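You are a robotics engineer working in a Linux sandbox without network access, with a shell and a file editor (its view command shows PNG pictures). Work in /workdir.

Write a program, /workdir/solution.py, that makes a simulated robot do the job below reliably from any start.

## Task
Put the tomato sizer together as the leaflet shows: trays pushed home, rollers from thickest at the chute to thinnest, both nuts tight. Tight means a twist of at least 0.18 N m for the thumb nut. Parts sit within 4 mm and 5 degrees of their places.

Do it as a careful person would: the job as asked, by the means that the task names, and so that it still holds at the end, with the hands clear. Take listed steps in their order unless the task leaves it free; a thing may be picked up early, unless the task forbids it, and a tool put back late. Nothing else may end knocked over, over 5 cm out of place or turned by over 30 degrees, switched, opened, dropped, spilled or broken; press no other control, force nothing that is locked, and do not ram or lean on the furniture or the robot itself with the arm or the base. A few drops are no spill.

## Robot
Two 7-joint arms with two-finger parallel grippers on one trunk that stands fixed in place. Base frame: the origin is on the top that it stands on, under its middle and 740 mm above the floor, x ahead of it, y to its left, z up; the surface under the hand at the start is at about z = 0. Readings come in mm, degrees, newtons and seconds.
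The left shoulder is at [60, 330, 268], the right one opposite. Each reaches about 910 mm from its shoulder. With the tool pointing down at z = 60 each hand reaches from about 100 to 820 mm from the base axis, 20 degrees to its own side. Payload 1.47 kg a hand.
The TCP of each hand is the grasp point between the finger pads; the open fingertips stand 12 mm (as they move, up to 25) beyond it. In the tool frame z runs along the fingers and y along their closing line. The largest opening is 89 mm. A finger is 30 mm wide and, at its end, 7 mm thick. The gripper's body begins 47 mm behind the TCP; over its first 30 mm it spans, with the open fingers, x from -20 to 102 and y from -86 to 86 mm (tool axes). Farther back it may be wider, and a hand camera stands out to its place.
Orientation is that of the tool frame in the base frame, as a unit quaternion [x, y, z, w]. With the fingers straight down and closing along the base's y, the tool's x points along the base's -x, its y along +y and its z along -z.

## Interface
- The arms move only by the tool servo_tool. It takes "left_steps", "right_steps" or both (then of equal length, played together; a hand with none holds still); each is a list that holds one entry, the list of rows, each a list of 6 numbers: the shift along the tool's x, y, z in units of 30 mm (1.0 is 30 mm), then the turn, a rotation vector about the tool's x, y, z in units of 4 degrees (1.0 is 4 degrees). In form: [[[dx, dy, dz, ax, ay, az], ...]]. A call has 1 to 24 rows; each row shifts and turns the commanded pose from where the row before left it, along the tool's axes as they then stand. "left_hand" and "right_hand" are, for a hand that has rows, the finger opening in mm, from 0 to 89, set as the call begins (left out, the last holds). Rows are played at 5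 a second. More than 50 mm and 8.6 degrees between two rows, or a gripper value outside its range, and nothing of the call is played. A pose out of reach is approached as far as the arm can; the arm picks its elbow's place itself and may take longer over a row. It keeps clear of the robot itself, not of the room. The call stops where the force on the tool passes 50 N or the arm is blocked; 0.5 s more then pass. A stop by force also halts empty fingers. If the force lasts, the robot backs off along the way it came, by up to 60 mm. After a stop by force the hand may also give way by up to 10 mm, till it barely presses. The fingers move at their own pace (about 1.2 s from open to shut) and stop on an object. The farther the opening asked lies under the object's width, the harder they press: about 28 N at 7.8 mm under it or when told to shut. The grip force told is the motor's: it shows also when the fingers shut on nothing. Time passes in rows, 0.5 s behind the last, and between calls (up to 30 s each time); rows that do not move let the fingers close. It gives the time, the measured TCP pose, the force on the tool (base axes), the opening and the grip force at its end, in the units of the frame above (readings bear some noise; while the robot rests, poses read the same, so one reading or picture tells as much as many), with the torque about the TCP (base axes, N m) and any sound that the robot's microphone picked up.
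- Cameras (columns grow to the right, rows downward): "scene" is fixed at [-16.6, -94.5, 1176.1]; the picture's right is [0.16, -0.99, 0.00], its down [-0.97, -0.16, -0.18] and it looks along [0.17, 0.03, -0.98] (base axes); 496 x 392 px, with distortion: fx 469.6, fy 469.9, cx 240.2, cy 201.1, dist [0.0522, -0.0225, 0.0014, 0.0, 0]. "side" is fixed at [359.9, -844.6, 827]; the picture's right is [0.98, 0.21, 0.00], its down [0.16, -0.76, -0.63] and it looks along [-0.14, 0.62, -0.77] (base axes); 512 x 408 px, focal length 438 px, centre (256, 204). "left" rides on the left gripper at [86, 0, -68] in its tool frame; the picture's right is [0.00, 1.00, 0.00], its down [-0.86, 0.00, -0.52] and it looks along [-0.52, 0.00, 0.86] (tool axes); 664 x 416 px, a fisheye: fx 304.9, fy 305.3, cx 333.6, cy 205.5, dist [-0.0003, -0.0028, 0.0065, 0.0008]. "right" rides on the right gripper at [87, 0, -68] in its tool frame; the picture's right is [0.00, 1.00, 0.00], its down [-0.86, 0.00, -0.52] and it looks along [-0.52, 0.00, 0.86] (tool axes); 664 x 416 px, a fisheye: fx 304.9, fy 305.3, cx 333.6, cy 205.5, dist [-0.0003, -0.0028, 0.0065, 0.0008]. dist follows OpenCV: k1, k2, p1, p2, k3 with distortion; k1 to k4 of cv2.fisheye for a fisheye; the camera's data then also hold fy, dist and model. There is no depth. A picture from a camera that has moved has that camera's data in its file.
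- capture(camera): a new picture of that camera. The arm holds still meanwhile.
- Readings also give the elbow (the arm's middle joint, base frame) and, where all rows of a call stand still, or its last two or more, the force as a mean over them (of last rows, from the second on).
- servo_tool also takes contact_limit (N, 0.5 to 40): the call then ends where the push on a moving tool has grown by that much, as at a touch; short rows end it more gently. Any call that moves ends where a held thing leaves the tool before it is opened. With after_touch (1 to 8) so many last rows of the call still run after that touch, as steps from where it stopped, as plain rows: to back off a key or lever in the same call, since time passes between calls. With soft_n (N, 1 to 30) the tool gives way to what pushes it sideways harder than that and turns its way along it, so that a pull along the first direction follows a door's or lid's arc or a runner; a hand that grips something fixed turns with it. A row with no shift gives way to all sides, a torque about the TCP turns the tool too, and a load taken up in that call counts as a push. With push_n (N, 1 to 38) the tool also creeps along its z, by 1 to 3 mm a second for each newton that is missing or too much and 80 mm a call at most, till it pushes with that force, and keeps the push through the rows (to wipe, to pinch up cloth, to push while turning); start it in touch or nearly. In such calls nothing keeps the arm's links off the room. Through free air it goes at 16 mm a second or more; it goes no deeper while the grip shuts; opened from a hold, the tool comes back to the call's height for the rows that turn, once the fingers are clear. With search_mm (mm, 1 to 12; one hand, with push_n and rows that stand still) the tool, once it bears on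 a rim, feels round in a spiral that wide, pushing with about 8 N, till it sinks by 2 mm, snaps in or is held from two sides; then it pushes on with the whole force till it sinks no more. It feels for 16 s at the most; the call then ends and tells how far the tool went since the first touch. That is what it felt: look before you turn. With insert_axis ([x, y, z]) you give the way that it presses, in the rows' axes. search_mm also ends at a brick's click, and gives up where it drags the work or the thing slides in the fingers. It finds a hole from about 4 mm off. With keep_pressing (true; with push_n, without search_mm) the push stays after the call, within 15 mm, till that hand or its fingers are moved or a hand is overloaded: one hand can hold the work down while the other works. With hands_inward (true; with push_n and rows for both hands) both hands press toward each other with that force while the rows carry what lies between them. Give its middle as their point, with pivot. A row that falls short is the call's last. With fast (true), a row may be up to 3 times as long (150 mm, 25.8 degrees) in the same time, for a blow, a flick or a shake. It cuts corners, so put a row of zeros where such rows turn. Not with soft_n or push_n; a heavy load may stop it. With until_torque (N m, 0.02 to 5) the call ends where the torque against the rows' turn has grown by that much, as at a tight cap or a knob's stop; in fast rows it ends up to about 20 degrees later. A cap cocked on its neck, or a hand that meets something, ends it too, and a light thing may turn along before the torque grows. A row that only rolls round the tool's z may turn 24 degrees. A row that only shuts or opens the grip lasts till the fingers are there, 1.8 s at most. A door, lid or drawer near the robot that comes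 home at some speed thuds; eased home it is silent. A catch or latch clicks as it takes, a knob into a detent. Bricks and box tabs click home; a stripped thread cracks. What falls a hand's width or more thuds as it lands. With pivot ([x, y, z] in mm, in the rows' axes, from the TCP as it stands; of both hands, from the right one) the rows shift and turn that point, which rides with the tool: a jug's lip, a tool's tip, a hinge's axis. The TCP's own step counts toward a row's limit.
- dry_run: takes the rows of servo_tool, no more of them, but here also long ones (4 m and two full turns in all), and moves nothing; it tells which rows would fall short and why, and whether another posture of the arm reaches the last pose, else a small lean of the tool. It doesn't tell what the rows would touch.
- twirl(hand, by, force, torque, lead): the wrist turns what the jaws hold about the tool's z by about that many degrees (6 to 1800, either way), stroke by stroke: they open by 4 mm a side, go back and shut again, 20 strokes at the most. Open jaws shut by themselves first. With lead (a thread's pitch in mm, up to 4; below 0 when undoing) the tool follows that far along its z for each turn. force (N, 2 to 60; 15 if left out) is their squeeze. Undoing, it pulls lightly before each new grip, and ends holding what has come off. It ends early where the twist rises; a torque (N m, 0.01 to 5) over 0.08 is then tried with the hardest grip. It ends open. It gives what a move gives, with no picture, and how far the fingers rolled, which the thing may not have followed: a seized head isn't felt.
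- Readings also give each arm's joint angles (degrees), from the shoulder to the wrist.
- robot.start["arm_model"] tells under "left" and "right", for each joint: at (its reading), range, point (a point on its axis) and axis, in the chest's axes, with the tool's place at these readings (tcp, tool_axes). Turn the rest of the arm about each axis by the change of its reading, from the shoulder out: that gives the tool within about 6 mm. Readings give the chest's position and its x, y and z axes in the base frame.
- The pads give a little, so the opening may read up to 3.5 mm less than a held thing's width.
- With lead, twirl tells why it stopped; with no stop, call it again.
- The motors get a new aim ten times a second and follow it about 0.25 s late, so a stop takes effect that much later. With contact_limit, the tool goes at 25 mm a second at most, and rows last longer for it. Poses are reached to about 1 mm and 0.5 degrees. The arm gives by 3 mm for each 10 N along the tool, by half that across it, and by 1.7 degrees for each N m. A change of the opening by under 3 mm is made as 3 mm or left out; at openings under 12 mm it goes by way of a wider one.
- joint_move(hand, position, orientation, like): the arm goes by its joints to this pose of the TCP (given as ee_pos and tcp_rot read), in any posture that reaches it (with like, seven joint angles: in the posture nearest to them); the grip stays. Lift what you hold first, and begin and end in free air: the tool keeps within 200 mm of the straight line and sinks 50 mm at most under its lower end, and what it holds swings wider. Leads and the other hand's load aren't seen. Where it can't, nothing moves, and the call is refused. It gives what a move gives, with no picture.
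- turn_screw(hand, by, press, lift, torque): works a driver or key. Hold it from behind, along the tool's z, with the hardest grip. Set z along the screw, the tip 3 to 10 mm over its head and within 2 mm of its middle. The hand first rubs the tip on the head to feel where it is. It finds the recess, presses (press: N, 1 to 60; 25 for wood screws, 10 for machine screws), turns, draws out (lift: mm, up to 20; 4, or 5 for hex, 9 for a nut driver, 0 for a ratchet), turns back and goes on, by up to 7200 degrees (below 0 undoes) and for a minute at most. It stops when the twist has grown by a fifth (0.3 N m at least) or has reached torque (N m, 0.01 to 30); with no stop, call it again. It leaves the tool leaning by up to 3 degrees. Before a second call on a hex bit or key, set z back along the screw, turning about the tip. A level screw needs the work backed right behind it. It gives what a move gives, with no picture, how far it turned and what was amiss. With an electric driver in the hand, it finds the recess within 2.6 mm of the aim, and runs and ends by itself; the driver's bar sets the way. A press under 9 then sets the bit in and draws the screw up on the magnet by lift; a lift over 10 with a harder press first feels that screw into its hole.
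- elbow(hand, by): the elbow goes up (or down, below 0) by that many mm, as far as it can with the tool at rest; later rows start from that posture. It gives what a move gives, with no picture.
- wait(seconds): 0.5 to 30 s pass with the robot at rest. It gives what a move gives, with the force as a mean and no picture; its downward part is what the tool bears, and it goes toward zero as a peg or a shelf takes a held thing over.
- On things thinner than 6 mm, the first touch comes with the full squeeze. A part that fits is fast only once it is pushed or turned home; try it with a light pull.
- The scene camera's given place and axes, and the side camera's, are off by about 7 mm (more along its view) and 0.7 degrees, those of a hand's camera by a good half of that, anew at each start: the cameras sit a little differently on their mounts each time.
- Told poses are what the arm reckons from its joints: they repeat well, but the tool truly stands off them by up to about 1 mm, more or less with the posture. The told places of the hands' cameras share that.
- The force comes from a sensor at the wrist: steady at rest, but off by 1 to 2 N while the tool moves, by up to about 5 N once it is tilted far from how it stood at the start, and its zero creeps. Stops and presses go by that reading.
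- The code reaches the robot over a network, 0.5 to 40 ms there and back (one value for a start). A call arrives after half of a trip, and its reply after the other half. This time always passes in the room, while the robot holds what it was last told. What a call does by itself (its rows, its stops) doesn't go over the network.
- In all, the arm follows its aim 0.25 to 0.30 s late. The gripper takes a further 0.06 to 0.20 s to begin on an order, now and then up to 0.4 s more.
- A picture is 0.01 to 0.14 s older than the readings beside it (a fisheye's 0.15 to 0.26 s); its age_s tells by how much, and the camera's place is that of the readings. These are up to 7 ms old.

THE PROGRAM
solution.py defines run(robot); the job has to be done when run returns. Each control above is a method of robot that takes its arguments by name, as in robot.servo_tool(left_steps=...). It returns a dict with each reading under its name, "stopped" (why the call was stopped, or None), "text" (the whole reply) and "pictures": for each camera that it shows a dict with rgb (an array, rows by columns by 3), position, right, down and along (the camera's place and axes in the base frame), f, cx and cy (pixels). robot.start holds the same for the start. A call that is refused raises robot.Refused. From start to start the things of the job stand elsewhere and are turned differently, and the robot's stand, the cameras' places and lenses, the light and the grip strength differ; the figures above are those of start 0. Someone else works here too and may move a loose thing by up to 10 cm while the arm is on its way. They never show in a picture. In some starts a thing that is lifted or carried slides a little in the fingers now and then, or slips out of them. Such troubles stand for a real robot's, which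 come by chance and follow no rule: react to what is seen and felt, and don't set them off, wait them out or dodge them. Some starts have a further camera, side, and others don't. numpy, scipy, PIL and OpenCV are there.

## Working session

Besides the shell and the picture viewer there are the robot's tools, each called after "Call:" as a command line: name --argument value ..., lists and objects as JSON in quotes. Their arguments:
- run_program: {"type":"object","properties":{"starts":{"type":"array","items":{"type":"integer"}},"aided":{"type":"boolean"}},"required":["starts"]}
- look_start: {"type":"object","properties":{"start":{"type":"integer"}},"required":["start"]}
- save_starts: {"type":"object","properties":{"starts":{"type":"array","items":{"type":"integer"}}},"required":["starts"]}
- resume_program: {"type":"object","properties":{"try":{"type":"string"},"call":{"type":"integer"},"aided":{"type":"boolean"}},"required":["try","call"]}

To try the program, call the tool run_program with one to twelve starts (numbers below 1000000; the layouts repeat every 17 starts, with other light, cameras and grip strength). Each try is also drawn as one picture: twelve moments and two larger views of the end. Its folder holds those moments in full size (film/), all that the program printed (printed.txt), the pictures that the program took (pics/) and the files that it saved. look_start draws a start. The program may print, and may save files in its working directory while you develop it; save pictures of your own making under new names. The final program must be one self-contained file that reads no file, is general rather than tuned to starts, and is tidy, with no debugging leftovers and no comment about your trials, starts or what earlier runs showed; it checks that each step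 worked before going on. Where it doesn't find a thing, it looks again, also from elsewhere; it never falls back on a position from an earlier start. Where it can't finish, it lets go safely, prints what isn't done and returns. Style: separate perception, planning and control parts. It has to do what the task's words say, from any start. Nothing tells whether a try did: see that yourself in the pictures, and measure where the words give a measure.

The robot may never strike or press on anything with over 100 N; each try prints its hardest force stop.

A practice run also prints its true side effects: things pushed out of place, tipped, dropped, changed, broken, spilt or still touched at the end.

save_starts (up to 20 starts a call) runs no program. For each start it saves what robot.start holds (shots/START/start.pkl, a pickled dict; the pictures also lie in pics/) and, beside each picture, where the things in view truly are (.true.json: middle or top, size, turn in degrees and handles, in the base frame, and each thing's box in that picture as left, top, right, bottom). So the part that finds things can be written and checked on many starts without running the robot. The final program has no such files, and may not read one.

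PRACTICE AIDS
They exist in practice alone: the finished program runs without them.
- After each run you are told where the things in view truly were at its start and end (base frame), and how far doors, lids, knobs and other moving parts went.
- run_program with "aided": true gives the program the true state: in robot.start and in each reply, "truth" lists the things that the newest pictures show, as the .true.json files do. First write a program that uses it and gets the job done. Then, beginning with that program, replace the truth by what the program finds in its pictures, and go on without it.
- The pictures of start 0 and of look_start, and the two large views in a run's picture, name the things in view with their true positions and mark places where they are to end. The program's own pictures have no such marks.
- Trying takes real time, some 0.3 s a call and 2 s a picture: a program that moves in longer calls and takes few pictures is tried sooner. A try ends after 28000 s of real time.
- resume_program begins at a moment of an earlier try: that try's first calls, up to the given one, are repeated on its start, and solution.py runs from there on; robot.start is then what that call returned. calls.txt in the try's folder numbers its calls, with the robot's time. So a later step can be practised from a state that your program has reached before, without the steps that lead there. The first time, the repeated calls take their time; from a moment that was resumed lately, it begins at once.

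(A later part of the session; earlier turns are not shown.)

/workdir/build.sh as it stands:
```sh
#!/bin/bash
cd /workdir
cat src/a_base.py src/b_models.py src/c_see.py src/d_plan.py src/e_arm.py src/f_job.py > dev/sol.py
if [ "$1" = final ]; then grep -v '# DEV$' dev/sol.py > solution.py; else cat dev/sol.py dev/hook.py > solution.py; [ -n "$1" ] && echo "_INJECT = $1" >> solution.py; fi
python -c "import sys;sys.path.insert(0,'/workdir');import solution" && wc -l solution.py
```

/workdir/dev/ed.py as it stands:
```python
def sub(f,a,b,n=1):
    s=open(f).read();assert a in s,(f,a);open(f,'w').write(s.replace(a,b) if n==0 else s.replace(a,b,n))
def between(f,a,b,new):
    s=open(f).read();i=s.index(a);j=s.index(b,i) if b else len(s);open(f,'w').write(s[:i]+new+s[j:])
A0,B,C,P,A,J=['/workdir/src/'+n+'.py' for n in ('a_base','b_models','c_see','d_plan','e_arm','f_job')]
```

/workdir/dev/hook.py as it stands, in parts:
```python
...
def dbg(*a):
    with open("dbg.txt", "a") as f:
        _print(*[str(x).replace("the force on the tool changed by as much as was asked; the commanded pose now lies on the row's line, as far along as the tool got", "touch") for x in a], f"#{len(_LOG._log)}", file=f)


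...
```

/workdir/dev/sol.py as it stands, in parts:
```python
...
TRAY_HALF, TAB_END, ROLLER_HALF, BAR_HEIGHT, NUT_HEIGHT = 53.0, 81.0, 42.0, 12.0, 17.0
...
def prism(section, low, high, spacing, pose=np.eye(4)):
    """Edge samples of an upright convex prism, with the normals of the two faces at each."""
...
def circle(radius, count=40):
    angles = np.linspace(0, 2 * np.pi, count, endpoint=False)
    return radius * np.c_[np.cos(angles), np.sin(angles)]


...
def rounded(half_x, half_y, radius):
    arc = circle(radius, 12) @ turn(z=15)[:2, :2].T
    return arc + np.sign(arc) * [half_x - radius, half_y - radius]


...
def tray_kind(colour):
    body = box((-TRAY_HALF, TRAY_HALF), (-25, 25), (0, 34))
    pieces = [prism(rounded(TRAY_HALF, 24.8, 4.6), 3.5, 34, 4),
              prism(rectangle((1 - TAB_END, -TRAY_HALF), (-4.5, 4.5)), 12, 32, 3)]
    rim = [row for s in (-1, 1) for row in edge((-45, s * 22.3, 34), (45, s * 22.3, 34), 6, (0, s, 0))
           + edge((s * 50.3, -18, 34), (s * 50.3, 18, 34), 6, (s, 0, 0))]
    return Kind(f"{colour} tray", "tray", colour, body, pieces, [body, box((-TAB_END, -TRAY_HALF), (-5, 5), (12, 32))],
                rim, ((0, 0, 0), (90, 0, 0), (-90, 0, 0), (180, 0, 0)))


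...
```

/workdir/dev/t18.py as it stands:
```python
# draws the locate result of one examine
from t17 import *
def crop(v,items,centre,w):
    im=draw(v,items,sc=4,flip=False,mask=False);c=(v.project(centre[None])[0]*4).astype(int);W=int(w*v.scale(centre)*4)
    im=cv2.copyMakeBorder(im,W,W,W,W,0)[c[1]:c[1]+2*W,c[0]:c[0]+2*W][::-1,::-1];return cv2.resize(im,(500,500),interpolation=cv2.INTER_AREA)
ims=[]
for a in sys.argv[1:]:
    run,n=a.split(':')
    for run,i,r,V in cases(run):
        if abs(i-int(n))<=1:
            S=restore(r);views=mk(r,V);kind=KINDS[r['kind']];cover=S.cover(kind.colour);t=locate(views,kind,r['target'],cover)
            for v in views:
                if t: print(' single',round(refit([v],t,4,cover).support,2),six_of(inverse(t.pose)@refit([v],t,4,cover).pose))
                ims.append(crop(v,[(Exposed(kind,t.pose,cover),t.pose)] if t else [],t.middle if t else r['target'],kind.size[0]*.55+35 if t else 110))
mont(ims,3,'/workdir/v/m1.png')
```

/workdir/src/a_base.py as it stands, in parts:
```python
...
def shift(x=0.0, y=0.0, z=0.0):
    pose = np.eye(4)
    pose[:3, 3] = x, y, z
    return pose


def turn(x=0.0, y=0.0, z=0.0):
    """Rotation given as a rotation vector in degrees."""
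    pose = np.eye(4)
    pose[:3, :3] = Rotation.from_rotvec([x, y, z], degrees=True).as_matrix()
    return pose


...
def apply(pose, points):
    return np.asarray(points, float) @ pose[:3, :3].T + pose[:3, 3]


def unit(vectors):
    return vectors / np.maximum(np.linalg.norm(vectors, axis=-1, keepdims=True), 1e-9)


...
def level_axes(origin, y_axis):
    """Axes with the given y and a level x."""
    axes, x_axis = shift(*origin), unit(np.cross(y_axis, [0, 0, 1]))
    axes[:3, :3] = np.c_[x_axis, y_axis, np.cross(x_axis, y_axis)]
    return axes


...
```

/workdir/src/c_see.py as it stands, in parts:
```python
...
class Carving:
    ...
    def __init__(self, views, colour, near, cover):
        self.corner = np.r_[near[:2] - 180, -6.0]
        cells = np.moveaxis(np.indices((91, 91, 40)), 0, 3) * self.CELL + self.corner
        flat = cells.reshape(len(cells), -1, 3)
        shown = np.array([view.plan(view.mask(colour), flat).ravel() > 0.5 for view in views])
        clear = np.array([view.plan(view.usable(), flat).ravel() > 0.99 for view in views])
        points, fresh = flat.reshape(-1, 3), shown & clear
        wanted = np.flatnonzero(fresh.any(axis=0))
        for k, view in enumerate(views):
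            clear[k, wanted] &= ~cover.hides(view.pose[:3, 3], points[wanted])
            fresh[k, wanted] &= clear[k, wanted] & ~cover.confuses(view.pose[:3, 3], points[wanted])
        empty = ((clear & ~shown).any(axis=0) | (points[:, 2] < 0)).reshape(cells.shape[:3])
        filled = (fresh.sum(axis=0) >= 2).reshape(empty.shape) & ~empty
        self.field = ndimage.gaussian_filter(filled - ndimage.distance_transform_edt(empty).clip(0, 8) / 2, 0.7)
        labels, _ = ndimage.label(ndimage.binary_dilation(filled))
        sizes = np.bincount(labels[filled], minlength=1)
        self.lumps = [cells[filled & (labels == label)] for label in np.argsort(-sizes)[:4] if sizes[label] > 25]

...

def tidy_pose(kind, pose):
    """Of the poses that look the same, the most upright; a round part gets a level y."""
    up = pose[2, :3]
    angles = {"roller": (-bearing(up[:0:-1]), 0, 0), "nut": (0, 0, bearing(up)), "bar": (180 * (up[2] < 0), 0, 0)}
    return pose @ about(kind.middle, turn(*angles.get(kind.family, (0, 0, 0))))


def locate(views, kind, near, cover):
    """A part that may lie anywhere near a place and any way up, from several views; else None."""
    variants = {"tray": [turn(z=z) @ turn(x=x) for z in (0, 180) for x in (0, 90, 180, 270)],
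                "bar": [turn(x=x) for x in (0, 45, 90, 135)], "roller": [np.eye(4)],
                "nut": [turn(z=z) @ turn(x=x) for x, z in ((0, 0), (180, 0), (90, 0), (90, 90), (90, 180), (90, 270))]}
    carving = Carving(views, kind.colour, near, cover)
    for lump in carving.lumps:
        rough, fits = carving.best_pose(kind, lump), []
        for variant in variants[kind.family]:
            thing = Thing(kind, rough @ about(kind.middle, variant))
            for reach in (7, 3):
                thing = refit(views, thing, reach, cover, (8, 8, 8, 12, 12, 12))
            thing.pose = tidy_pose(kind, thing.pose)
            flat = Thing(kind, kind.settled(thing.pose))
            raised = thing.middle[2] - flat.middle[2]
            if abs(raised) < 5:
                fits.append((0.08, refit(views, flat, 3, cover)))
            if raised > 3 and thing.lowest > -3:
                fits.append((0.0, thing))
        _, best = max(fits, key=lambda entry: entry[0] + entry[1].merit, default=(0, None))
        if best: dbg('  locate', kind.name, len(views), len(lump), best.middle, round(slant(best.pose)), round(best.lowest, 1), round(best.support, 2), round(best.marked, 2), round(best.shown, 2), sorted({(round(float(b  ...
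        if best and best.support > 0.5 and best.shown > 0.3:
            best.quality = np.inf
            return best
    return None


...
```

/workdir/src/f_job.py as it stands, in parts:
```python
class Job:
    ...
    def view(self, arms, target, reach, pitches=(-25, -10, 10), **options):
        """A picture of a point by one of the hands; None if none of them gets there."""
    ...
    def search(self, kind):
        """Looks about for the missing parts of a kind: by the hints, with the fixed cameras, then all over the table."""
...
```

View /workdir/v/m1.png

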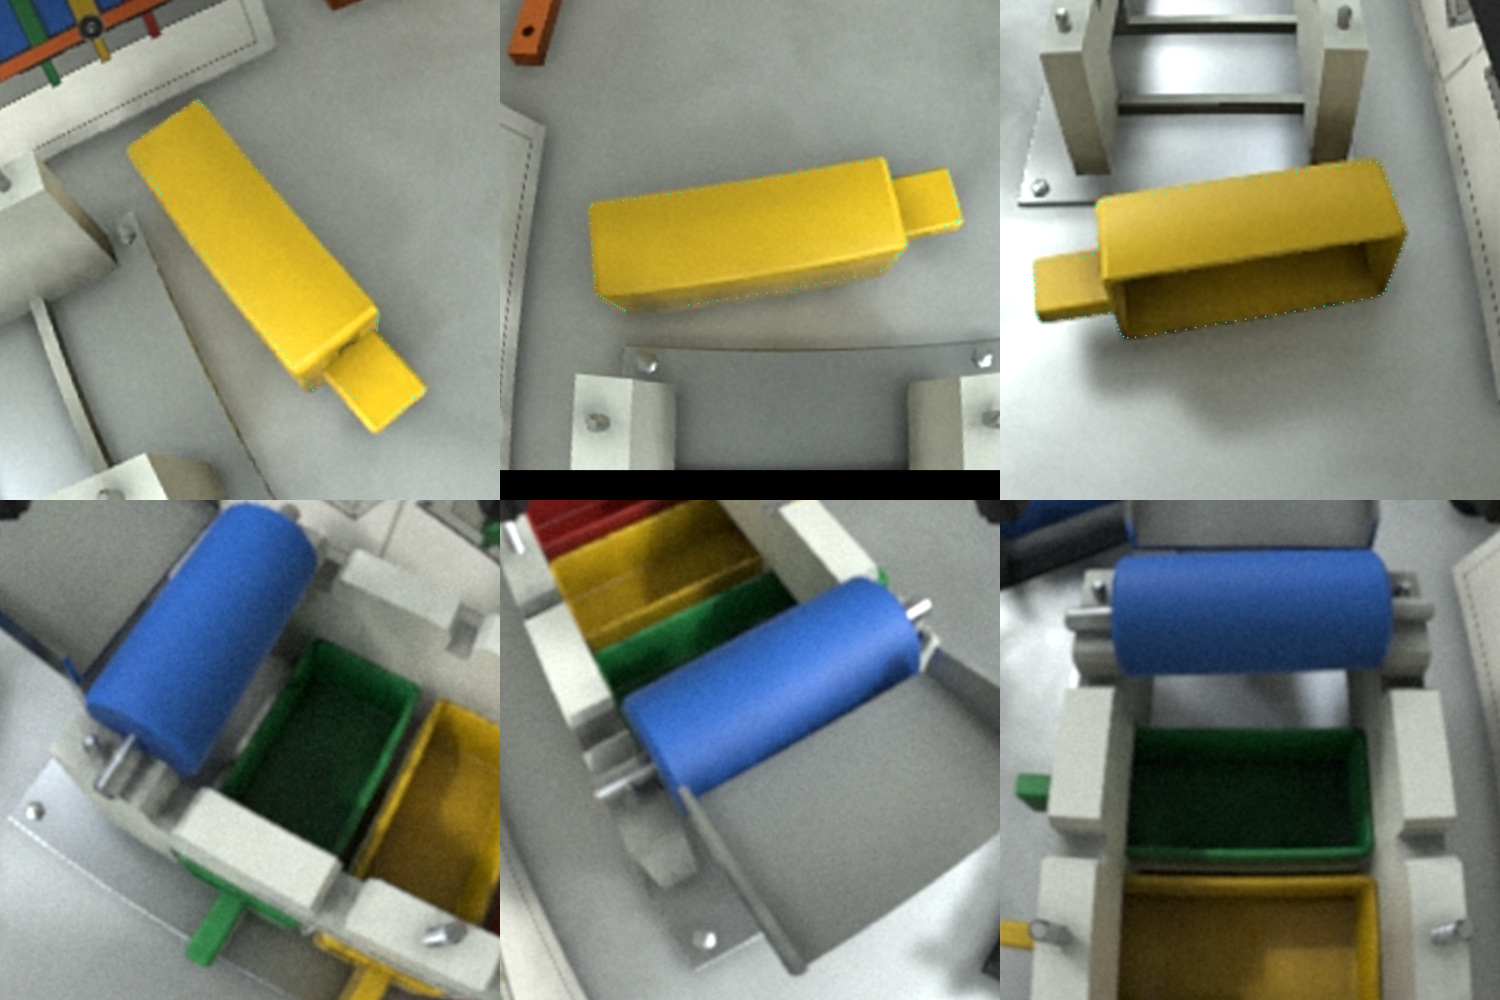

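```bash
cd /workdir/dev && cat > e6.py <<'EOF'
from ed import *
between(C,'''        labels, _ = ndimage.label(ndimage.binary_dilation(filled))''','def tidy_pose(','''        self.sights = [(view.pose[:3, 3], seen.reshape(empty.shape)) for view, seen in zip(views, fresh)]
        labels, _ = ndimage.label(ndimage.binary_dilation(filled))
        sizes = np.bincount(labels[filled], minlength=1)
        self.cells, self.lumps = cells, [filled & (labels == label) for label in np.argsort(-sizes)[:4] if sizes[label] > 25]

    def bounds(self, lump):
        """Planes through the cameras that touch a lump from all sides, as outward normals and offsets."""
        planes = []
        for eye, seen in self.sights:
            if (lump & seen).sum() > 10:
                rays = unit(self.cells[lump & seen] - eye)
                ahead = unit(rays.mean(axis=0))
                for side in apply(level_axes([0, 0, 0], ahead), np.insert(circle(1.0, 8), 1, 0, axis=1)):
                    normal = unit(side - ahead * np.percentile(rays @ side / (rays @ ahead), 99))
                    planes.append([*normal, normal @ eye])
        return np.array(planes).reshape(-1, 4)

    def best_pose(self, kind, lump):
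        """The pose in which a part stays inside a lump and reaches its bounds, by a narrowing random search."""
        chance, planes = np.random.default_rng(0), self.bounds(lump)
        points = (kind.points - kind.middle)[chance.permutation(len(kind.points))[:150]]
        places, turns = chance.choice(self.cells[lump], 2000), Rotation.random(2000, 0)
        for scatter in np.geomspace(15, 1, 14):
            spots = places[:, None] + points @ turns.as_matrix().transpose(0, 2, 1)
            inside = ndimage.map_coordinates(self.field, np.moveaxis((spots - self.corner) / self.CELL, 2, 0), order=1, cval=-1)
            short = (planes[:, 3] - (spots @ planes[:, :3].T).max(axis=1)).clip(0, 20)
            order = np.argsort(short.sum(axis=1) / 150 - inside.clip(None, 0.4).mean(axis=1))
            pose = shift(*places[order[0]]) @ turn(*turns[order[0]].as_rotvec(degrees=True))
            kept, noise = np.tile(order[:80], 10), chance.normal(0, scatter, (2, 800, 3)) * (np.arange(800) >= 80)[:, None]
            places, turns = places[kept] + 0.6 * noise[0], Rotation.from_rotvec(noise[1], degrees=True) * turns[kept]
        return pose @ shift(*-kind.middle)


''')
sub(C,"len(views), len(lump),","len(views), lump.sum(), apply(rough, kind.middle),")
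sub(B,'''    pieces = [prism(rounded(TRAY_HALF, 24.8, 4.6), 3.5, 34, 4),
''','''    pieces = [prism(rounded(TRAY_HALF, 24.8, 4.6), 3.5, 34, 4), prism(rounded(TRAY_HALF - 3, 21.8, 3), 0.3, 4, 4),
''')
EOF
python e6.py && cd .. && ./build.sh && cd dev && python t17.py '020_start5' '019_start1*' '016*' 017_start31 | cut -c1-170
```

```text
2201 solution.py
020_start5 101 yellow tray 11s OK truth [([403.0, -135.0, 25.0], 90)]
        3 4318 [ 417.8 -134.    28.5] [ 416.5 -132.5   25. ] 90 0.0 0.84 0.36 1.0 [(1.06, 90), (0.93, 90), (0.89, 90), (0.61, 152)]
020_start5 198 yellow tray 12s OK truth [([343.0, -221.0, 17.0], 0)]
        3 4771 [ 357.9 -220.1   19.3] [ 356.5 -220.1   17. ] 0 -0.0 0.95 0.96 1.0 [(1.42, 0), (1.18, 0), (0.89, 180), (0.83, 180)]
020_start5 281 thickest roller 6s OK truth [([400.0, 148.0, 82.0], 146)]
        3 4413 [398.9 151.4  76. ] [399.6 148.1  82. ] 1 61.5 0.91 0.5 1.0 [(1.11, 1)]
020_start5 296 thickest roller 6s NONE truth [([231.0, 422.0, 30.0], 11)]

020_start5 315 thickest roller 5s OK truth [([400.0, 148.0, 82.0], 146)]
        3 3803 [403.9 151.2  76.5] [400.1 147.1  82.1] 0 61.8 0.86 0.5 1.0 [(1.06, 0)]
020_start5 335 thickest roller 6s OK truth [([400.0, 148.0, 82.0], 146)]
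        3 4717 [397.2 149.7  77. ] [399.5 148.   82.1] 1 61.5 0.83 0.5 1.0 [(1.03, 1)]
020_start5 354 thickest roller 4s NONE truth [([231.0, 422.0, 30.0], 11)]

020_start5 415 thickest roller 7s OK truth [([400.0, 148.0, 82.0], 146)]
        3 923 [405.2 144.   73.5] [400.  147.   80.9] 2 59.1 1.0 0.5 1.0 [(1.2, 2)]
019_start1 76 green tray 8s OK truth [([329.0, -560.0, 17.0], 0)]
        3 4383 [ 343.8 -560.5   19.4] [ 342.2 -559.8   17. ] 0 -0.0 0.91 0.64 1.0 [(1.25, 0), (1.02, 0), (1.0, 177), (0.89, 180)]
019_start11 228 thin roller 5s OK truth [([157.0, 65.0, 30.0], 2)]
        3 1612 [157.3  65.9  25.4] [156.8  65.   29.9] 2 14.6 0.92 0.5 1.0 [(1.12, 2)]
019_start14 156 yellow tray 10s OK truth [([271.0, -610.0, 17.0], 0)]
        3 4926 [ 266.6 -597.9   19.8] [ 264.8 -597.5   17. ] 0 -0.0 0.96 0.91 1.0 [(1.41, 0), (1.17, 0), (1.08, 179), (0.93, 179)]
019_start14 294 thickest roller 6s OK truth [([272.0, -97.0, 37.0], 30)]
        3 2875 [272.7 -97.5  34.5] [271.3 -97.3  37.3] 29 -0.7 0.98 0.5 1.0 [(1.18, 29)]
019_start14 325 thickest roller 4s OK truth [([242.0, -535.0, 20.0], 11)]
        3 2167 [ 239.8 -534.    20.9] [ 241.8 -534.7   20. ] 0 0.0 0.9 0.5 1.0 [(1.18, 0)]
019_start14 463 keeper bar 8s OK truth [([580.0, -540.0, 8.0], 1)]
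        3 1708 [ 580.9 -539.6   10.8] [ 580.  -540.8    6. ] 0 0.0 0.95 0.62 1.0 [(1.52, 0), (0.97, 78), (0.81, 90)]
019_start14 493 keeper bar 5s OK truth [([521.0, -574.0, 6.0], 0)]
        3 1499 [ 520.4 -575.1   10.2] [ 520.5 -574.9    6. ] 0 -0.0 0.68 0.63 1.0 [(1.27, 0), (1.01, 90), (1.0, 90)]
016_start11 183 green tray 9s OK truth [([260.0, 2.0, 21.0], 0)]
        3 2081 [272.5   2.4  27.5] [274.2   1.5  21. ] 2 2.7 0.69 0.63 1.0 [(0.94, 2), (0.88, 175), (0.77, 3), (0.77, 0)]
016_start11 229 green tray 7s OK truth [([256.0, 1.0, 21.0], 3)]
        3 2511 [271.7   2.7  25.9] [270.3   1.   21.5] 5 -0.1 0.7 0.71 1.0 [(0.98, 5), (0.8, 176), (0.77, 0), (0.75, 5)]
016_start11 292 green tray 8s OK truth [([252.0, 1.0, 20.0], 3)]
        3 2565 [264.8   3.4  26.9] [265.8   1.1  21.3] 4 0.4 0.68 0.72 1.0 [(0.97, 4), (0.82, 0), (0.76, 176), (0.72, 5)]
016_start11 336 green tray 6s OK truth [([248.0, -1.0, 20.0], 3)]
        3 2794 [261.5   0.9  27.6] [261.8  -0.5  21.3] 4 0.4 0.69 0.73 1.0 [(0.99, 4), (0.82, 0), (0.77, 177), (0.77, 4)]
016_start2 238 thick roller 4s OK truth [([245.0, 355.0, 30.0], 11)]
        3 2323 [244.2 354.   24.8] [245.3 355.   30.1] 0 13.0 0.88 0.5 1.0 [(1.08, 0)]
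016_start3 274 keeper bar 6s OK truth [([416.0, -462.0, 6.0], 0)]
        3 1716 [ 416.4 -463.2   11.2] [ 416.3 -463.     6. ] 0 -0.0 0.99 0.66 1.0 [(1.6, 0), (0.83, 90), (0.82, 73)]
017_start31 200 red tray 3s OK truth [([310.0, -313.0, 21.0], 0)]
        3 3093 [ 327.3 -312.4   26.1] [ 324.6 -312.    20.9] 1 2.8 0.87 0.7 1.0 [(1.15, 1), (0.95, 178), (0.91, 1), (0.87, 0)]
```

```bash
cd /workdir && ./build.sh '{"count":{"nut":2,"roller":1,"bar":1,"tray":1},"span":[0.3,1.0],"p":1,"seed":0}'; cat > dev/s.sh <<'EOF'
#!/bin/bash
# short log of a run
grep -v '  try\|hold\|refit\|push\|confirm\|  review\|tray height\|  lay\|twirl\|nut touch\|nut start\|^calibrate\|^known' /workdir/runs/$1/dbg.txt | cut -c1-${2:-170}
EOF
chmod +x dev/s.sh
```

```text
2202 solution.py
```

Call:
run_program --starts '[14,2,5,8]' --aided true

```text
start 14: the program ran to its end; ended at 1756 s after 849 calls; force stops 0; side effects: none; picture: runs/021_start14/film.png
truly, at the start (base frame, mm): catch tray middle [187.0, -518.0, 17.0], turned -95.0 degrees; catch tray middle [237.0, -699.0, 17.0], turned 57.0 degrees; catch tray middle [219.0, -309.0, 17.0], turned -164.0 degrees; thickest roller middle [182.0, -89.0, 30.0], turned -97.0 degrees; thick roller middle [197.0, 26.0, 30.0], turned -97.0 degrees; thin roller middle [175.0, -146.0, 30.0], turned -97.0 degrees; thinnest roller middle [189.0, -31.0, 30.0], turned -97.0 degrees; keeper bar middle [400.0, -572.0, 6.0], turned -90.0 degrees; keeper bar middle [588.0, -604.0, 6.0], turned -145.0 degrees; thumb nut middle [481.0, 55.0, 9.0], turned 147.0 degrees; thumb nut middle [350.0, 91.0, 9.0], turned 14.0 degrees; leaflet middle [621.0, -260.0, 133.0], turned -89.0 degrees; roller rack middle [186.0, -61.0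, 17.0], turned -97.0 degrees
truly, at the end (base frame, mm): catch tray middle [377.0, -197.0, 21.0], turned -90.0 degrees; catch tray middle [377.0, -256.0, 21.0], turned -90.0 degrees; catch tray middle [377.0, -313.0, 21.0], turned -90.0 degrees; thickest roller middle [401.0, -171.0, 70.0], turned 90.0 degrees; thick roller middle [401.0, -227.0, 70.0], turned -90.0 degrees; thin roller middle [400.0, -282.0, 70.0], turned -90.0 degrees; thinnest roller middle [400.0, -338.0, 70.0], turned -90.0 degrees; keeper bar middle [452.0, -254.0, 84.0], turned 90.0 degrees; keeper bar middle [349.0, -255.0, 84.0], turned -90.0 degrees; thumb nut middle [268.0, 103.0, 9.0], turned -106.0 degrees; thumb nut middle [375.0, -202.0, 82.0], turned -22.0 degrees; hub flange middle [280.0, 775.0, 25.0], turned -90.0 degrees; basil label roll middle [275.0, 890.0, 23.0], turned -90.0 degrees; guide roller middle [265.0, 360.0, 25.0], turned -90.0 degrees; cover flange middle [420.0, 775.0, 9.0], turned -90.0 degrees
Trying again: dropped on purpose.
Trying again: the part slipped out of the right hand.
Trying again: dropped on purpose.
Trying again: no hand can take the thickest roller.
Trying again: dropped on purpose.
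Trying again: the part slipped out of the right hand.
Trying again: dropped on purpose.
Trying again: dropped on purpose.
Trying again: the thumb nut isn't where it was.
Trying again: the fingers didn't close on the thumb nut.
Trying again: the fingers didn't close on the thumb nut.
Trying again: the part slipped out of the right hand.
Trying again: the fingers didn't close on the thumb nut.
Trying again: the thumb nut isn't where it was.
Trying again: the part slipped out of the right hand.
Giving up: no hand can take the thumb nut.
Not done: back thumb nut, front thumb nut.

start 2: the program ran to its end; ended at 3369 s after 1653 calls; force stops 0; side effects: none; picture: runs/021_start2/film.png
truly, at the start (base frame, mm): catch tray middle [201.0, -246.0, 17.0], turned -101.0 degrees; catch tray middle [264.0, -367.0, 17.0], turned -132.0 degrees; catch tray middle [227.0, -96.0, 17.0], turned -99.0 degrees; thickest roller middle [216.0, 242.0, 30.0], turned -105.0 degrees; thick roller middle [245.0, 354.0, 30.0], turned -105.0 degrees; thin roller middle [201.0, 186.0, 30.0], turned -105.0 degrees; thinnest roller middle [230.0, 298.0, 30.0], turned -105.0 degrees; keeper bar middle [405.0, -337.0, 6.0], turned -93.0 degrees; keeper bar middle [446.0, -304.0, 6.0], turned -91.0 degrees; thumb nut middle [587.0, 341.0, 9.0], turned 25.0 degrees; thumb nut middle [557.0, 415.0, 9.0], turned -143.0 degrees; leaflet middle [591.0, 58.0, 133.0], turned -87.0 degrees; roller rack middle [223.0, 270.0, 17.0], turned -105.0 degrees
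truly, at the end (base frame, mm): catch tray middle [377.0, 102.0, 21.0], turned -90.0 degrees; catch tray middle [377.0, 45.0, 21.0], turned -90.0 degrees; catch tray middle [377.0, -14.0, 21.0], turned -90.0 degrees; thickest roller middle [400.0, 129.0, 70.0], turned 90.0 degrees; thick roller middle [400.0, 73.0, 70.0], turned -90.0 degrees; thin roller middle [400.0, 17.0, 70.0], turned -90.0 degrees; thinnest roller middle [399.0, -40.0, 70.0], turned -90.0 degrees; keeper bar middle [486.0, -21.0, 6.0], turned -86.0 degrees; keeper bar middle [453.0, 45.0, 84.0], turned -90.0 degrees; thumb nut middle [587.0, 341.0, 9.0], turned 25.0 degrees; thumb nut middle [557.0, 415.0, 9.0], turned -143.0 degrees; guide roller middle [265.0, 660.0, 25.0], turned -90.0 degrees; guide roller middle [265.0, 590.0, 25.0], turned -90.0 degrees; retaining cap middle [345.0, 660.0, 8.0], turned -90.0 degrees; retaining cap middle [345.0, 590.0, 8.0], turned -90.0 degrees; peel plate middle [425.0, 625.0, 36.0], turned -90.0 degrees
Trying again: dropped on purpose.
Trying again: the fingers didn't close on the yellow tray.
Trying again: the part slipped out of the right hand.
Trying again: the part slipped out of the right hand.
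Trying again: the part slipped out of the right hand.
Trying again: dropped on purpose.
Trying again: dropped on purpose.
Trying again: the left arm didn't get through: it fell short.
Trying again: no hand can take the keeper bar.
Trying again: no hand can take the keeper bar.
Trying again: no hand can take the keeper bar.
Trying again: no hand can take the keeper bar.
Trying again: no hand can take the keeper bar.
Trying again: no hand can take the keeper bar.
Trying again: no hand can take the keeper bar.
Trying again: no hand can take the keeper bar.
Trying again: no hand can take the keeper bar.
Giving up: no hand can take the keeper bar.
Not done: front keeper bar, back thumb nut, front thumb nut.

start 5: the program ran to its end; ended at 1232 s after 642 calls; force stops 0; side effects: none; picture: runs/021_start5/film.png
truly, at the start (base frame, mm): catch tray middle [198.0, -286.0, 17.0], turned -112.0 degrees; catch tray middle [400.0, -244.0, 17.0], turned -117.0 degrees; catch tray middle [171.0, -119.0, 17.0], turned 143.0 degrees; thickest roller middle [281.0, 317.0, 30.0], turned -65.0 degrees; thick roller middle [231.0, 422.0, 30.0], turned -65.0 degrees; thin roller middle [305.0, 264.0, 30.0], turned -65.0 degrees; thinnest roller middle [256.0, 369.0, 30.0], turned -65.0 degrees; keeper bar middle [338.0, -413.0, 6.0], turned -11.0 degrees; keeper bar middle [524.0, -348.0, 6.0], turned -93.0 degrees; thumb nut middle [531.0, 285.0, 9.0], turned -97.0 degrees; thumb nut middle [457.0, 387.0, 9.0], turned -148.0 degrees; roller rack middle [269.0, 342.0, 17.0], turned -65.0 degrees; leaflet middle [606.0, 23.0, 133.0], turned -90.0 degrees; retaining cap middle [345.0, 590.0, 8.0], turned -90.0 degrees; guide roller middle [265.0,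 590.0, 25.0], turned -90.0 degrees; peel plate middle [425.0, 625.0, 36.0], turned -90.0 degrees
truly, at the end (base frame, mm): catch tray middle [377.0, 102.0, 21.0], turned -90.0 degrees; catch tray middle [377.0, 45.0, 21.0], turned -90.0 degrees; catch tray middle [377.0, -14.0, 21.0], turned -90.0 degrees; thickest roller middle [372.0, 236.0, 20.0], turned -92.0 degrees; thick roller middle [231.0, 422.0, 30.0], turned -65.0 degrees; thin roller middle [305.0, 265.0, 30.0], turned -65.0 degrees; thinnest roller middle [256.0, 370.0, 30.0], turned -65.0 degrees; keeper bar middle [338.0, -413.0, 6.0], turned -11.0 degrees; keeper bar middle [524.0, -348.0, 6.0], turned -93.0 degrees; thumb nut middle [531.0, 285.0, 9.0], turned -97.0 degrees; thumb nut middle [457.0, 387.0, 9.0], turned -148.0 degrees; guide roller middle [265.0, 660.0, 25.0], turned -90.0 degrees; guide roller middle [265.0, 590.0, 25.0], turned -90.0 degrees; retaining cap middle [345.0, 660.0, 8.0], turned -90.0 degrees; retaining cap middle [345.0, 590.0, 8.0], turned -90.0 degrees; peel plate middle [425.0, 625.0, 36.0], turned -90.0 degrees
Trying again: dropped on purpose.
Trying again: the fingers don't get down to the red tray.
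Trying again: dropped on purpose.
Trying again: no hand can take the thickest roller.
Trying again: no hand can take the thickest roller.
Trying again: no hand can take the thickest roller.
Trying again: no hand can take the thickest roller.
Trying again: no hand can take the thickest roller.
Trying again: no hand can take the thickest roller.
Trying again: no hand can take the thickest roller.
Trying again: no hand can take the thickest roller.
Giving up: no hand can take the thickest roller.
Not done: thickest roller, thick roller, thin roller, thinnest roller, back keeper bar, front keeper bar, back thumb nut, front thumb nut.

start 8: the program ran to its end; ended at 2614 s after 1376 calls; force stops 0; side effects: none; picture: runs/021_start8/film.png
truly, at the start (base frame, mm): catch tray middle [251.0, -298.0, 17.0], turned 91.0 degrees; catch tray middle [303.0, -431.0, 17.0], turned 81.0 degrees; catch tray middle [134.0, -47.0, 17.0], turned -144.0 degrees; thickest roller middle [336.0, 296.0, 30.0], turned -85.0 degrees; thick roller middle [326.0, 411.0, 30.0], turned -85.0 degrees; thin roller middle [341.0, 238.0, 30.0], turned -85.0 degrees; thinnest roller middle [331.0, 353.0, 30.0], turned -85.0 degrees; keeper bar middle [403.0, -318.0, 6.0], turned -92.0 degrees; keeper bar middle [547.0, -344.0, 6.0], turned 147.0 degrees; thumb nut middle [457.0, 203.0, 9.0], turned 172.0 degrees; thumb nut middle [455.0, 437.0, 9.0], turned 145.0 degrees; leaflet middle [624.0, -2.0, 133.0], turned -92.0 degrees; roller rack middle [334.0, 324.0, 17.0], turned -85.0 degrees
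truly, at the end (base frame, mm): 
Trying again: dropped on purpose.
Trying again: the part slipped out of the right hand.
Trying again: the part slipped out of the right hand.
Trying again: dropped on purpose.
Trying again: the fingers didn't close on the keeper bar.
Trying again: dropped on purpose.
Trying again: the part slipped out of the right hand.
Trying again: dropped on purpose.
Trying again: dropped on purpose.
Trying again: the part slipped out of the left hand.
Trying again: the left arm didn't get through: it fell short.
Trying again: the left arm didn't get through: it fell short.
Trying again: the left arm didn't get through: it fell short.
Trying again: no hand can take the thumb nut.
Trying again: no hand can take the thumb nut.
Trying again: no hand can take the thumb nut.
Giving up: no hand can take the thumb nut.
Not done: back thumb nut, front thumb nut.
```

```bash
cd /workdir && dev/s.sh 021_start14 | sed 's/\[\(([0-9., ]*),\? \?\)*\] #/#/'
```

```text
PLAN green tray right 127.9 #61
Trying again: dropped on purpose. #74
  LOST at [-136.    53.    91.9] from [-198.8 -263.8   -0. ] #74
  TRUTH green tray [([-134, 30, 27], 90), ([-163, -444, 17], 0), ([-181, -55, 17], 0)] #80
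lead green tray [ 281.9 -198.9    0. ] #95
  locate green tray 3 3837 [ 278.3 -226.1   29.3] [ 279.7 -225.4   28.1] 90 0.4 0.68 0.42 1.0 #110
PLAN aside right 235.7 #112
Trying again: the part slipped out of the right hand. #120
  LOST at [-121.9 -294.    98.6] from [-125.    13.    27.9] #120
  TRUTH green tray [([-73, -171, 19], 5), ([-163, -444, 17], 0), ([-181, -55, 17], 0)] #125
lead green tray [ 240.7 -534.5    0. ] #125
  locate green tray 3 5073 [ 342.  -431.1   19.6] [ 338.8 -431.5   24. ] 174 1.9 0.79 0.5 1.0 #140
PLAN aside right 291.0 #142
lead green tray [ 160.3 -534.9    0. ] #154
  locate green tray 3 4590 [ 155.6 -502.    19.2] [ 155.6 -502.9   17. ] 0 -0.0 0.91 0.6 1.0 #169
PLAN green tray right 366.7 #171
PLAN aside right 451.1 #203
PLAN yellow tray right 483.6 #216
PLAN red tray right 545.5 #249
PLAN thickest roller right 595.6 #280
Trying again: dropped on purpose. #290
  LOST at [-50.2 123.2 189.9] from [-217.1  165.7   30. ] #290
  TRUTH thickest roller [([-280, 41, 20], 28)] #296
lead thickest roller [ 349.  -131.4    0. ] #311
  locate thickest roller 3 71 [ 186.5 -154.6   61.4] [ 157.7 -182.7   20. ] 0 0.0 0.52 0.5 1.0 #326
Trying again: no hand can take the thickest roller. #326
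lead thickest roller [ 157.7 -182.7    0. ] #329
  locate thickest roller 3 2299 [ 119.4 -213.6   20.7] [ 120.6 -213.7   20. ] 0 0.0 0.88 0.5 1.0 #344
PLAN thickest roller right 705.4 #347
PLAN thick roller right 736.7 #367
PLAN thin roller right 767.0 #387
PLAN thinnest roller right 797.4 #407
PLAN back keeper bar right 828.5 #427
Trying again: dropped on purpose. #440
  LOST at [  60.2 -150.6  174.4] from [  -0.4 -318.6   -0. ] #440
  TRUTH keeper bar [([16, -197, 6], 180), ([188, -349, 6], 0)] #446
lead keeper bar [ 464.3 -408.     0. ] #461
  locate keeper bar 3 1314 [ 415.5 -452.4   10. ] [ 416.  -452.7    6. ] 0 -0.0 0.82 0.65 1.0 #476
PLAN back keeper bar right 907.5 #478
PLAN front keeper bar right 940.0 #501
Trying again: the part slipped out of the right hand. #511
  LOST at [ 187.2 -350.6   49. ] from [ 187.1 -350.2   -0. ] #511
  TRUTH keeper bar [([52, 1, 84], 180), ([189, -349, 6], 0)] #516
lead keeper bar [ 587.3 -605.3    0. ] #516
  locate keeper bar 3 1663 [ 585.2 -606.7   10.3] [ 588.1 -604.6    6. ] 0 -0.0 0.98 0.59 1.0 #531
PLAN front keeper bar right 989.2 #533
PLAN back thumb nut right 1023.4 #557
Trying again: dropped on purpose. #570
  LOST at [ 93.5 241.4 149.3] from [ 81.6 309.1  -0. ] #570
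  TRUTH thumb nut [([-104, 298, 9], 180), ([-50, 346, 9], 0)] #577
PLAN back thumb nut right 1062.3 #580
Trying again: dropped on purpose. #593
  LOST at [ 57.5  52.2 200. ] from [-49.6 344.6  -0. ] #593
  TRUTH thumb nut [([-104, 298, 9], 180), ([-25, 53, 82], 30)] #599
lead thumb nut [ 456.3 -201.5    0. ] #614
  locate thumb nut 3 136 [ 303.3 -140.    62.3] [ 300.6 -135.8   57.9] 106 42.6 0.43 0.5 1.0 #629
  locate thumb nut 3 52 [ 371.7 -196.2   79.3] [ 369.3 -195.4   84.7] 68 70.9 0.36 0.25 1.0 #629
  locate thumb nut 3 31 [ 383.3 -135.3   84.4] [ 393.7 -140.7   82.8] 81 69.0 0.38 0.17 1.0 #629
  locate thumb nut 3 30 [ 404.5 -115.6   55.3] [ 406.1 -109.8   46.1] 72 32.2 0.46 0.0 1.0 #629
lead thumb nut [492.6 -12.4   0. ] #629
lead thumb nut [ 400.2 -254.7    0. ] #648
  locate thumb nut 3 277 [ 390.2 -137.8   81.1] [ 387.6 -139.8   85.9] 164 74.0 0.39 0.22 1.0 #663
  locate thumb nut 3 91 [ 244.9 -157.8   12.9] [ 241.7 -164.     8.5] 0 -0.0 0.56 0.5 1.0 #663
PLAN back thumb nut right 1214.1 #666
Trying again: the thumb nut isn't where it was. #668
lead thumb nut [ 241.7 -164.     0. ] #671
  locate thumb nut 3 344 [ 89.7 -49.8  62.7] [101.1 -50.6  69.2] 92 55.4 0.39 0.5 1.0 #685
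  locate thumb nut 3 178 [ 386.  -205.5   77.5] [ 375.1 -202.7   84.2] 141 69.1 0.48 0.7 1.0 #685
  locate thumb nut 3 110 [ 377.8 -133.2   77.2] [ 378.9 -133.6   76.2] 85 62.4 0.5 0.0 1.0 #685
  locate thumb nut 3 29 [ 409.5 -253.6   62.4] [ 410.  -258.1   64.4] 99 49.8 0.7 0.5 1.0 #685
PLAN back thumb nut right 1256.4 #688
Trying again: the fingers didn't close on the thumb nut. #693
lead thumb nut [241.4  12.6   0. ] #696
  locate thumb nut 3 2388 [147.4  45.9 131. ] [158.   51.2 142.8] 150 128.7 0.36 0.45 1.0 #709
  locate thumb nut 3 210 [295.2  42.1   9. ] [296.5  42.5   8.5] 180 0.0 1.0 0.68 1.0 #709
PLAN aside right 1316.1 #711
Trying again: the fingers didn't close on the thumb nut. #716
Trying again: the part slipped out of the right hand. #717
lead thumb nut [296.5  43.    0. ] #719
  locate thumb nut 3 623 [174.1  61.2 126.3] [191.2  69.8 138.1] 7 128.7 0.52 0.4 1.0 #732
PLAN aside left 1373.8 #737
Trying again: the fingers didn't close on the thumb nut. #742
lead thumb nut [191.2  69.8   0. ] #744
  locate thumb nut 3 1868 [82.7  8.5 98.4] [ 84.4  16.  100.5] 90 87.0 0.43 0.25 1.0 #759
  locate thumb nut 3 284 [349.9 -83.6  77.5] [353.7 -81.9  85.1] 95 70.9 0.38 0.25 1.0 #759
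  locate thumb nut 3 262 [ 20.5 168.7 102.3] [ 10.3 178.7 106. ] 69 92.1 0.25 0.15 1.0 #759
  locate thumb nut 3 246 [32.8 74.9 94.4] [22.8 77.2 86.5] 98 72.0 0.38 0.26 1.0 #759
lead thumb nut [296.5  43.    0. ] #759
  locate thumb nut 3 1086 [132.   53.4 134.5] [132.3  56.9 131.6] 82 117.8 0.36 0.34 1.0 #774
  locate thumb nut 3 192 [289.8  41.9  11.1] [290.5  41.8   8.5] 180 0.0 1.0 0.62 1.0 #774
PLAN aside left 1470.3 #776
lead thumb nut [400.  105.3   0. ] #787
  locate thumb nut 3 194 [400.5 103.9  13.7] [400.4 104.   13.5] 90 0.0 1.0 0.53 1.0 #803
PLAN aside left 1556.5 #805
lead thumb nut [400.  105.3   0. ] #816
  locate thumb nut 3 782 [316.9 -47.   68. ] [315.6 -44.7  73.5] 139 58.2 0.63 0.5 1.0 #836
PLAN aside right 1633.0 #838
Trying again: the thumb nut isn't where it was. #840
lead thumb nut [315.6 -44.7   0. ] #843
  locate thumb nut 3 567 [ 188.1 -173.5   19.5] [ 183.  -182.7   13.5] 90 0.0 0.36 0.27 1.0 #857
  locate thumb nut 3 314 [398.1 103.   10.5] [399.8 105.    8.5] 0 -0.0 1.0 0.68 1.0 #857
PLAN back thumb nut right 1671.1 #859
Trying again: the part slipped out of the right hand. #870
  LOST at [ 38.9 280.6 199.9] from [  0.2 359.9  -0. ] #870
  TRUTH thumb nut [([-132, 358, 9], 0), ([-25, 53, 82], 30)] #876
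lead thumb nut [438.7  26.1   0. ] #876
  locate thumb nut 3 1280 [289.2 -94.6  32.3] [287.7 -95.8  32.8] 122 16.9 0.4 0.12 1.0 #891
  locate thumb nut 3 138 [ 361.3 -130.5   37.5] [ 360.6 -136.9   35.5] 86 21.8 0.61 0.5 1.0 #891
Giving up: no hand can take the thumb nut. #891
Not done: back thumb nut, front thumb nut. #893
```

```bash
cd /workdir && dev/s.sh 021_start8 | sed 's/\[\(([0-9., ]*),\? \?\)*\] #/#/' | awk '/thumb nut/{f=1} f' | head -90
```

```text
PLAN back thumb nut left 1479.7 #800
Trying again: dropped on purpose. #813
  LOST at [ 64.3  27.4 145.7] from [ 54.3 441.1  -0.4] #813
  TRUTH thumb nut #820
lead thumb nut [463.7  22.2   0. ] #835
  locate thumb nut 3 229 [517.5  32.   10.2] [516.7  33.3   8.5] 180 0.0 0.93 0.65 1.0 #850
PLAN aside left 1579.2 #855
lead thumb nut [520.  315.1   0. ] #866
  locate thumb nut 3 241 [520.5 314.9  12.4] [519.6 314.1   8.5] 0 -0.0 1.0 0.63 1.0 #881
PLAN back thumb nut left 1628.9 #883
Trying again: dropped on purpose. #896
  LOST at [123.7 239.5 148.7] from [119.6 319.3  -0.4] #896
  TRUTH thumb nut #903
lead thumb nut [524.7 235.9   0. ] #903
  locate thumb nut 3 230 [443.  135.3  22.3] [441.7 137.3  13.5] 90 0.0 0.29 0.3 1.0 #919
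  locate thumb nut 3 196 [433.  285.8   8.9] [431.1 287.9   8.5] 180 0.0 1.0 0.85 1.0 #919
PLAN aside left 1702.6 #921
lead thumb nut [560.  315.1   0. ] #932
  locate thumb nut 3 168 [560.9 306.6  14.5] [558.8 306.3  13.5] 90 0.0 0.96 0.55 1.0 #949
PLAN aside left 1772.6 #958
lead thumb nut [520.  315.1   0. ] #969
  locate thumb nut 3 181 [520.2 319.4  14.5] [520.3 319.2  13.5] 90 0.0 0.96 0.66 1.0 #985
PLAN aside left 1832.1 #988
lead thumb nut [520.  315.1   0. ] #999
  locate thumb nut 3 183 [522.4 314.9  14.9] [522.1 314.9  13.5] 90 0.0 0.96 0.6 1.0 #1014
PLAN aside left 1888.0 #1016
lead thumb nut [560.  315.1   0. ] #1027
  locate thumb nut 3 245 [558.7 315.4  13. ] [559.3 315.7   8.5] 0 -0.0 0.98 0.55 1.0 #1044
PLAN back thumb nut left 1944.7 #1067
Trying again: the part slipped out of the left hand. #1078
  LOST at [158.  278.6 198. ] from [159.  320.4  -0.4] #1078
Trying again: the left arm didn't get through: it fell short. #1081
lead thumb nut [557.2 273.7   0. ] #1084
  locate thumb nut 3 234 [560.  316.5  13.4] [559.3 316.1   8.5] 0 -0.0 1.0 0.8 1.0 #1100
PLAN back thumb nut left 1999.3 #1123
Trying again: the left arm didn't get through: it fell short. #1134
Trying again: the left arm didn't get through: it fell short. #1138
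lead thumb nut [467.1  20.2   0. ] #1158
  locate thumb nut 3 57 [366.1 115.8  85.7] [369.  112.7  88.9] 172 78.6 0.37 0.48 1.0 #1173
  locate thumb nut 3 42 [413.6 131.4  64.2] [413.6 132.7  55.4] 50 42.8 0.52 0.0 0.58 #1173
Trying again: no hand can take the thumb nut. #1173
lead thumb nut [413.6 132.7   0. ] #1191
  locate thumb nut 2 430 [356.7 103.3  49.1] [354.1 102.8  48. ] 147 33.6 0.39 0.5 1.0 #1201
  locate thumb nut 2 156 [362.1  45.5  71.2] [375.8  54.3  85.9] 112 70.2 0.54 0.5 1.0 #1201
lead thumb nut [516.7  33.3   0. ] #1201
  locate thumb nut 3 345 [519.8  32.3  14.5] [515.9  34.    8.5] 180 0.0 0.73 0.05 1.0 #1215
Trying again: no hand can take the thumb nut. #1215
lead thumb nut [515.9  34.    0. ] #1233
  locate thumb nut 3 344 [519.2  32.2  14. ] [515.9  34.2   8.5] 180 0.0 0.73 0.03 1.0 #1248
lead thumb nut [375.8  54.3   0. ] #1248
  locate thumb nut 3 54 [204.5  53.9 136. ] [180.3  47.4 122.9] 171 112.3 0.33 0.28 1.0 #1263
lead thumb nut [317.1 -50.9   0. ] #1267
  locate thumb nut 3 76 [335.2  30.4  10.7] [329.8  38.1  13.5] 90 0.0 0.35 0.07 1.0 #1282
  locate thumb nut 3 74 [335.1 -38.4   9.6] [328.4 -44.7  13.5] 90 -0.0 0.31 0.0 1.0 #1282
lead thumb nut [ 736.6 -289.1    0. ] #1282
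lead thumb nut [470.  -21.6   0. ] #1283
  locate thumb nut 3 63 [355.7 -76.4  52.6] [360.  -67.6  44.7] 94 30.6 0.22 0.37 1.0 #1298
  locate thumb nut 3 40 [356.7  52.6  64.8] [365.8  52.5  76.4] 147 61.9 0.27 0.25 1.0 #1298
  locate thumb nut 3 26 [340.  -34.   33.3] [340.  -34.   33.3] 77 19.4 0.0 0.5 0.0 #1298
lead thumb nut [ 192.1 -529.2    0. ] #1303
  locate thumb nut 3 131 [  23.8 -413.8  111.1] [  16.2 -412.4  108.5] 26 97.8 0.29 0.6 1.0 #1320
  locate thumb nut 3 97 [ 100.7 -384.7   12.5] [ 101.3 -382.    13.5] 90 -0.0 0.38 0.28 1.0 #1320
  locate thumb nut 3 55 [ 330.2 -541.     9.1] [ 321.3 -545.    13.5] 90 -0.0 0.19 0.17 1.0 #1320
lead thumb nut [ 443.9 -137.3    0. ] #1324
  locate thumb nut 3 37 [ 356.4 -105.7   21.4] [ 350.9 -119.8   13.5] 90 -0.0 0.57 0.08 1.0 #1339
Trying again: no hand can take the thumb nut. #1339
lead thumb nut [ 350.9 -119.8    0. ] #1357
lead thumb nut [515.9  34.2   0. ] #1372
  locate thumb nut 3 344 [519.5  32.1  13.7] [515.9  33.8   8.5] 180 0.0 0.72 0.0 1.0 #1387
lead thumb nut [400.3  -5.    0. ] #1391
lead thumb nut [319.4 -50.1   0. ] #1412
  locate thumb nut 3 90 [335.8  28.9  10.9] [329.6  34.5   8.5] 0 -0.0 0.31 0.04 1.0 #1427
  locate thumb nut 3 74 [334.9 -39.3   8.4] [327.2 -46.2  13.5] 90 0.0 0.25 0.0 1.0 #1427
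lead thumb nut [468.2 -22.3   0. ] #1427
  locate thumb nut 3 55 [354.1 -78.6  50. ] [352.8 -88.7  36.4] 105 21.2 0.25 0.69 1.0 #1442
  locate thumb nut 3 48 [341.4 -30.4  32.8] [341.4 -30.4  32.8] 74 18.8 0.0 0.5 0.0 #1442
  locate thumb nut 3 40 [357.2  52.7  65.2] [378.2  49.3  73. ] 83 59.2 0.51 0.5 1.0 #1442
Giving up: no hand can take the thumb nut. #1442
Not done: back thumb nut, front thumb nut. #1444
```

```bash
cd /workdir/dev && python h.py calls 021_start8 1076 1083 | cut -c1-330; python h.py calls 021_start8 1130 1141 | cut -c1-330; python t18.py 021_start8:1214 021_start14:628 021_start14:684 > /dev/null
```

```text
1076 servo_tool 4 {} 1956.8 [559.3, 316.0, 99.6] [0.4, 0.0, 0.3] 28.1 [  37   64  -73   82 -118  -78  146] []
1077 servo_tool 17 {} 1958.4 [558.1, 273.7, 198.4] [0.3, 0.1, 0.8] 0.0 [  40   59  -78   72 -122  -89  153] ['heard: thud', 'stopped in row 5 (left hand): the held thing left the tool; the commanded pose is now the measured one']
1078 servo_tool 1 {} 1959.2 [558.2, 274.0, 198.4] [0.3, 0.3, 0.6] 0.0 [  40   59  -78   72 -122  -89  153] []
1079 servo_tool 1 {'left_hand': 89.0} 1961.5 [558.2, 274.0, 198.1] [0.0, 0.1, 0.5] 88.8 [  40   59  -78   72 -122  -89  153] []
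1080 servo_tool 24 {'left_hand': 89.0} 1963.3 [557.6, 274.3, 297.9] [0.4, 0.1, 0.7] 88.8 [  20   45  -39   46 -153  -95  175] ['left hand out of reach, approached as far as the arm can: row 4 (row 4: joint 6, 7 at its end (1 is at the shoulder); short by 26.0 mm and 0.0 degrees)']
1081 servo_tool 1 {'left_hand': 89.0} 1964.0 [557.4, 274.2, 297.4] [0.2, 0.1, 0.6] 88.8 [  20   45  -39   46 -153  -95  175] []
1082 servo_tool 1 {} 1964.8 [557.4, 274.2, 297.5] [0.2, 0.0, 0.6] 88.8 [  20   45  -39   46 -153  -95  175] []
1130 note hold
1131 servo_tool 6 {'contact_limit': 12} 2010.1 [560.3, 316.4, 49.8] [0.2, 0.0, 0.4] 27.7 [  37   68  -69   84 -115  -73  134] []
1132 servo_tool 4 {} 2011.5 [560.1, 316.5, 99.7] [0.5, 0.0, 0.5] 27.7 [  37   64  -72   82 -118  -78  136] []
1133 servo_tool 19 {} 2015.3 [469.3, 19.9, 222.2] [0.5, 0.1, 0.4] 27.7 [  66   61  -80   62 -120  -95  175] ['left hand out of reach, approached as far as the arm can: row 16 (row 16: joint 6, 7 at its end (1 is at the shoulder); short by 30.0 mm and 0.0 degrees)']
1134 servo_tool 5 {'contact_limit': 12} 2016.7 [468.5, 21.1, 231.4] [0.4, 0.1, 0.4] 27.7 [  66   60  -80   62 -120  -95  175] ['left hand out of reach, approached as far as the arm can: row 4 (row 4: joint 6, 7 at its end (1 is at the shoulder); short by 6.0 mm and 0.0 degrees)']
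1135 servo_tool 3 {'contact_limit': 12} 2017.8 [468.0, 20.4, 220.5] [0.4, -0.2, 0.3] 27.7 [  67   61  -80   63 -120  -94  175] []
1136 servo_tool 1 {'left_hand': 35.0} 2019.0 [468.0, 20.5, 220.6] [0.3, -0.2, 0.4] 34.6 [  67   61  -80   63 -120  -94  175] ['heard: thud']
1137 servo_tool 5 {} 2020.0 [466.7, 21.4, 231.5] [0.0, -0.3, 0.4] 34.6 [  66   60  -80   62 -120  -95  175] ['left hand out of reach, approached as far as the arm can: row 2 (row 2: joint 6, 7 at its end (1 is at the shoulder); short by 13.0 mm and 0.0 degrees)']
1138 servo_tool 1 {'left_hand': 42.6} 2021.0 [466.7, 21.4, 231.5] [0.2, -0.2, 0.4] 42.9 [  66   60  -80   62 -120  -95  175] []
1139 servo_tool 1 {} 2021.7 [466.7, 21.4, 231.5] [0.2, -0.1, 0.1] 42.9 [  66   60  -80   62 -120  -95  175] []
1140 servo_tool 1 {'left_hand': 89.0} 2023.3 [466.7, 21.4, 231.4] [0.3, -0.1, 0.4] 88.8 [  66   60  -80   62 -120  -95  175] []Traceback (most recent call last):
  File "/workdir/dev/t18.py", line 14, in <module>
    ims.append(crop(v,[(Exposed(kind,t.pose,cover),t.pose)] if t else [],t.middle if t else r['target'],kind.size[0]*.55+35 if t else 110))
               ~~~~^^^^^^^^^^^^^^^^^^^^^^^^^^^^^^^^^^^^^^^^^^^^^^^^^^^^^^^^^^^^^^^^^^^^^^^^^^^^^^^^^^^^^^^^^^^^^^^^^^^^^^^^^^^^^^^^^^^^^^^
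  File "/workdir/dev/t18.py", line 5, in crop
    im=cv2.copyMakeBorder(im,W,W,W,W,0)[c[1]:c[1]+2*W,c[0]:c[0]+2*W][::-1,::-1];return cv2.resize(im,(500,500),interpolation=cv2.INTER_AREA)
                                                                                       ~~~~~~~~~~^^^^^^^^^^^^^^^^^^^^^^^^^^^^^^^^^^^^^^^^^^^
cv2.error: OpenCV(4.12.0) /io/opencv/modules/imgproc/src/resize.cpp:4208: error: (-215:Assertion failed) !ssize.empty() in function 'resize'
```

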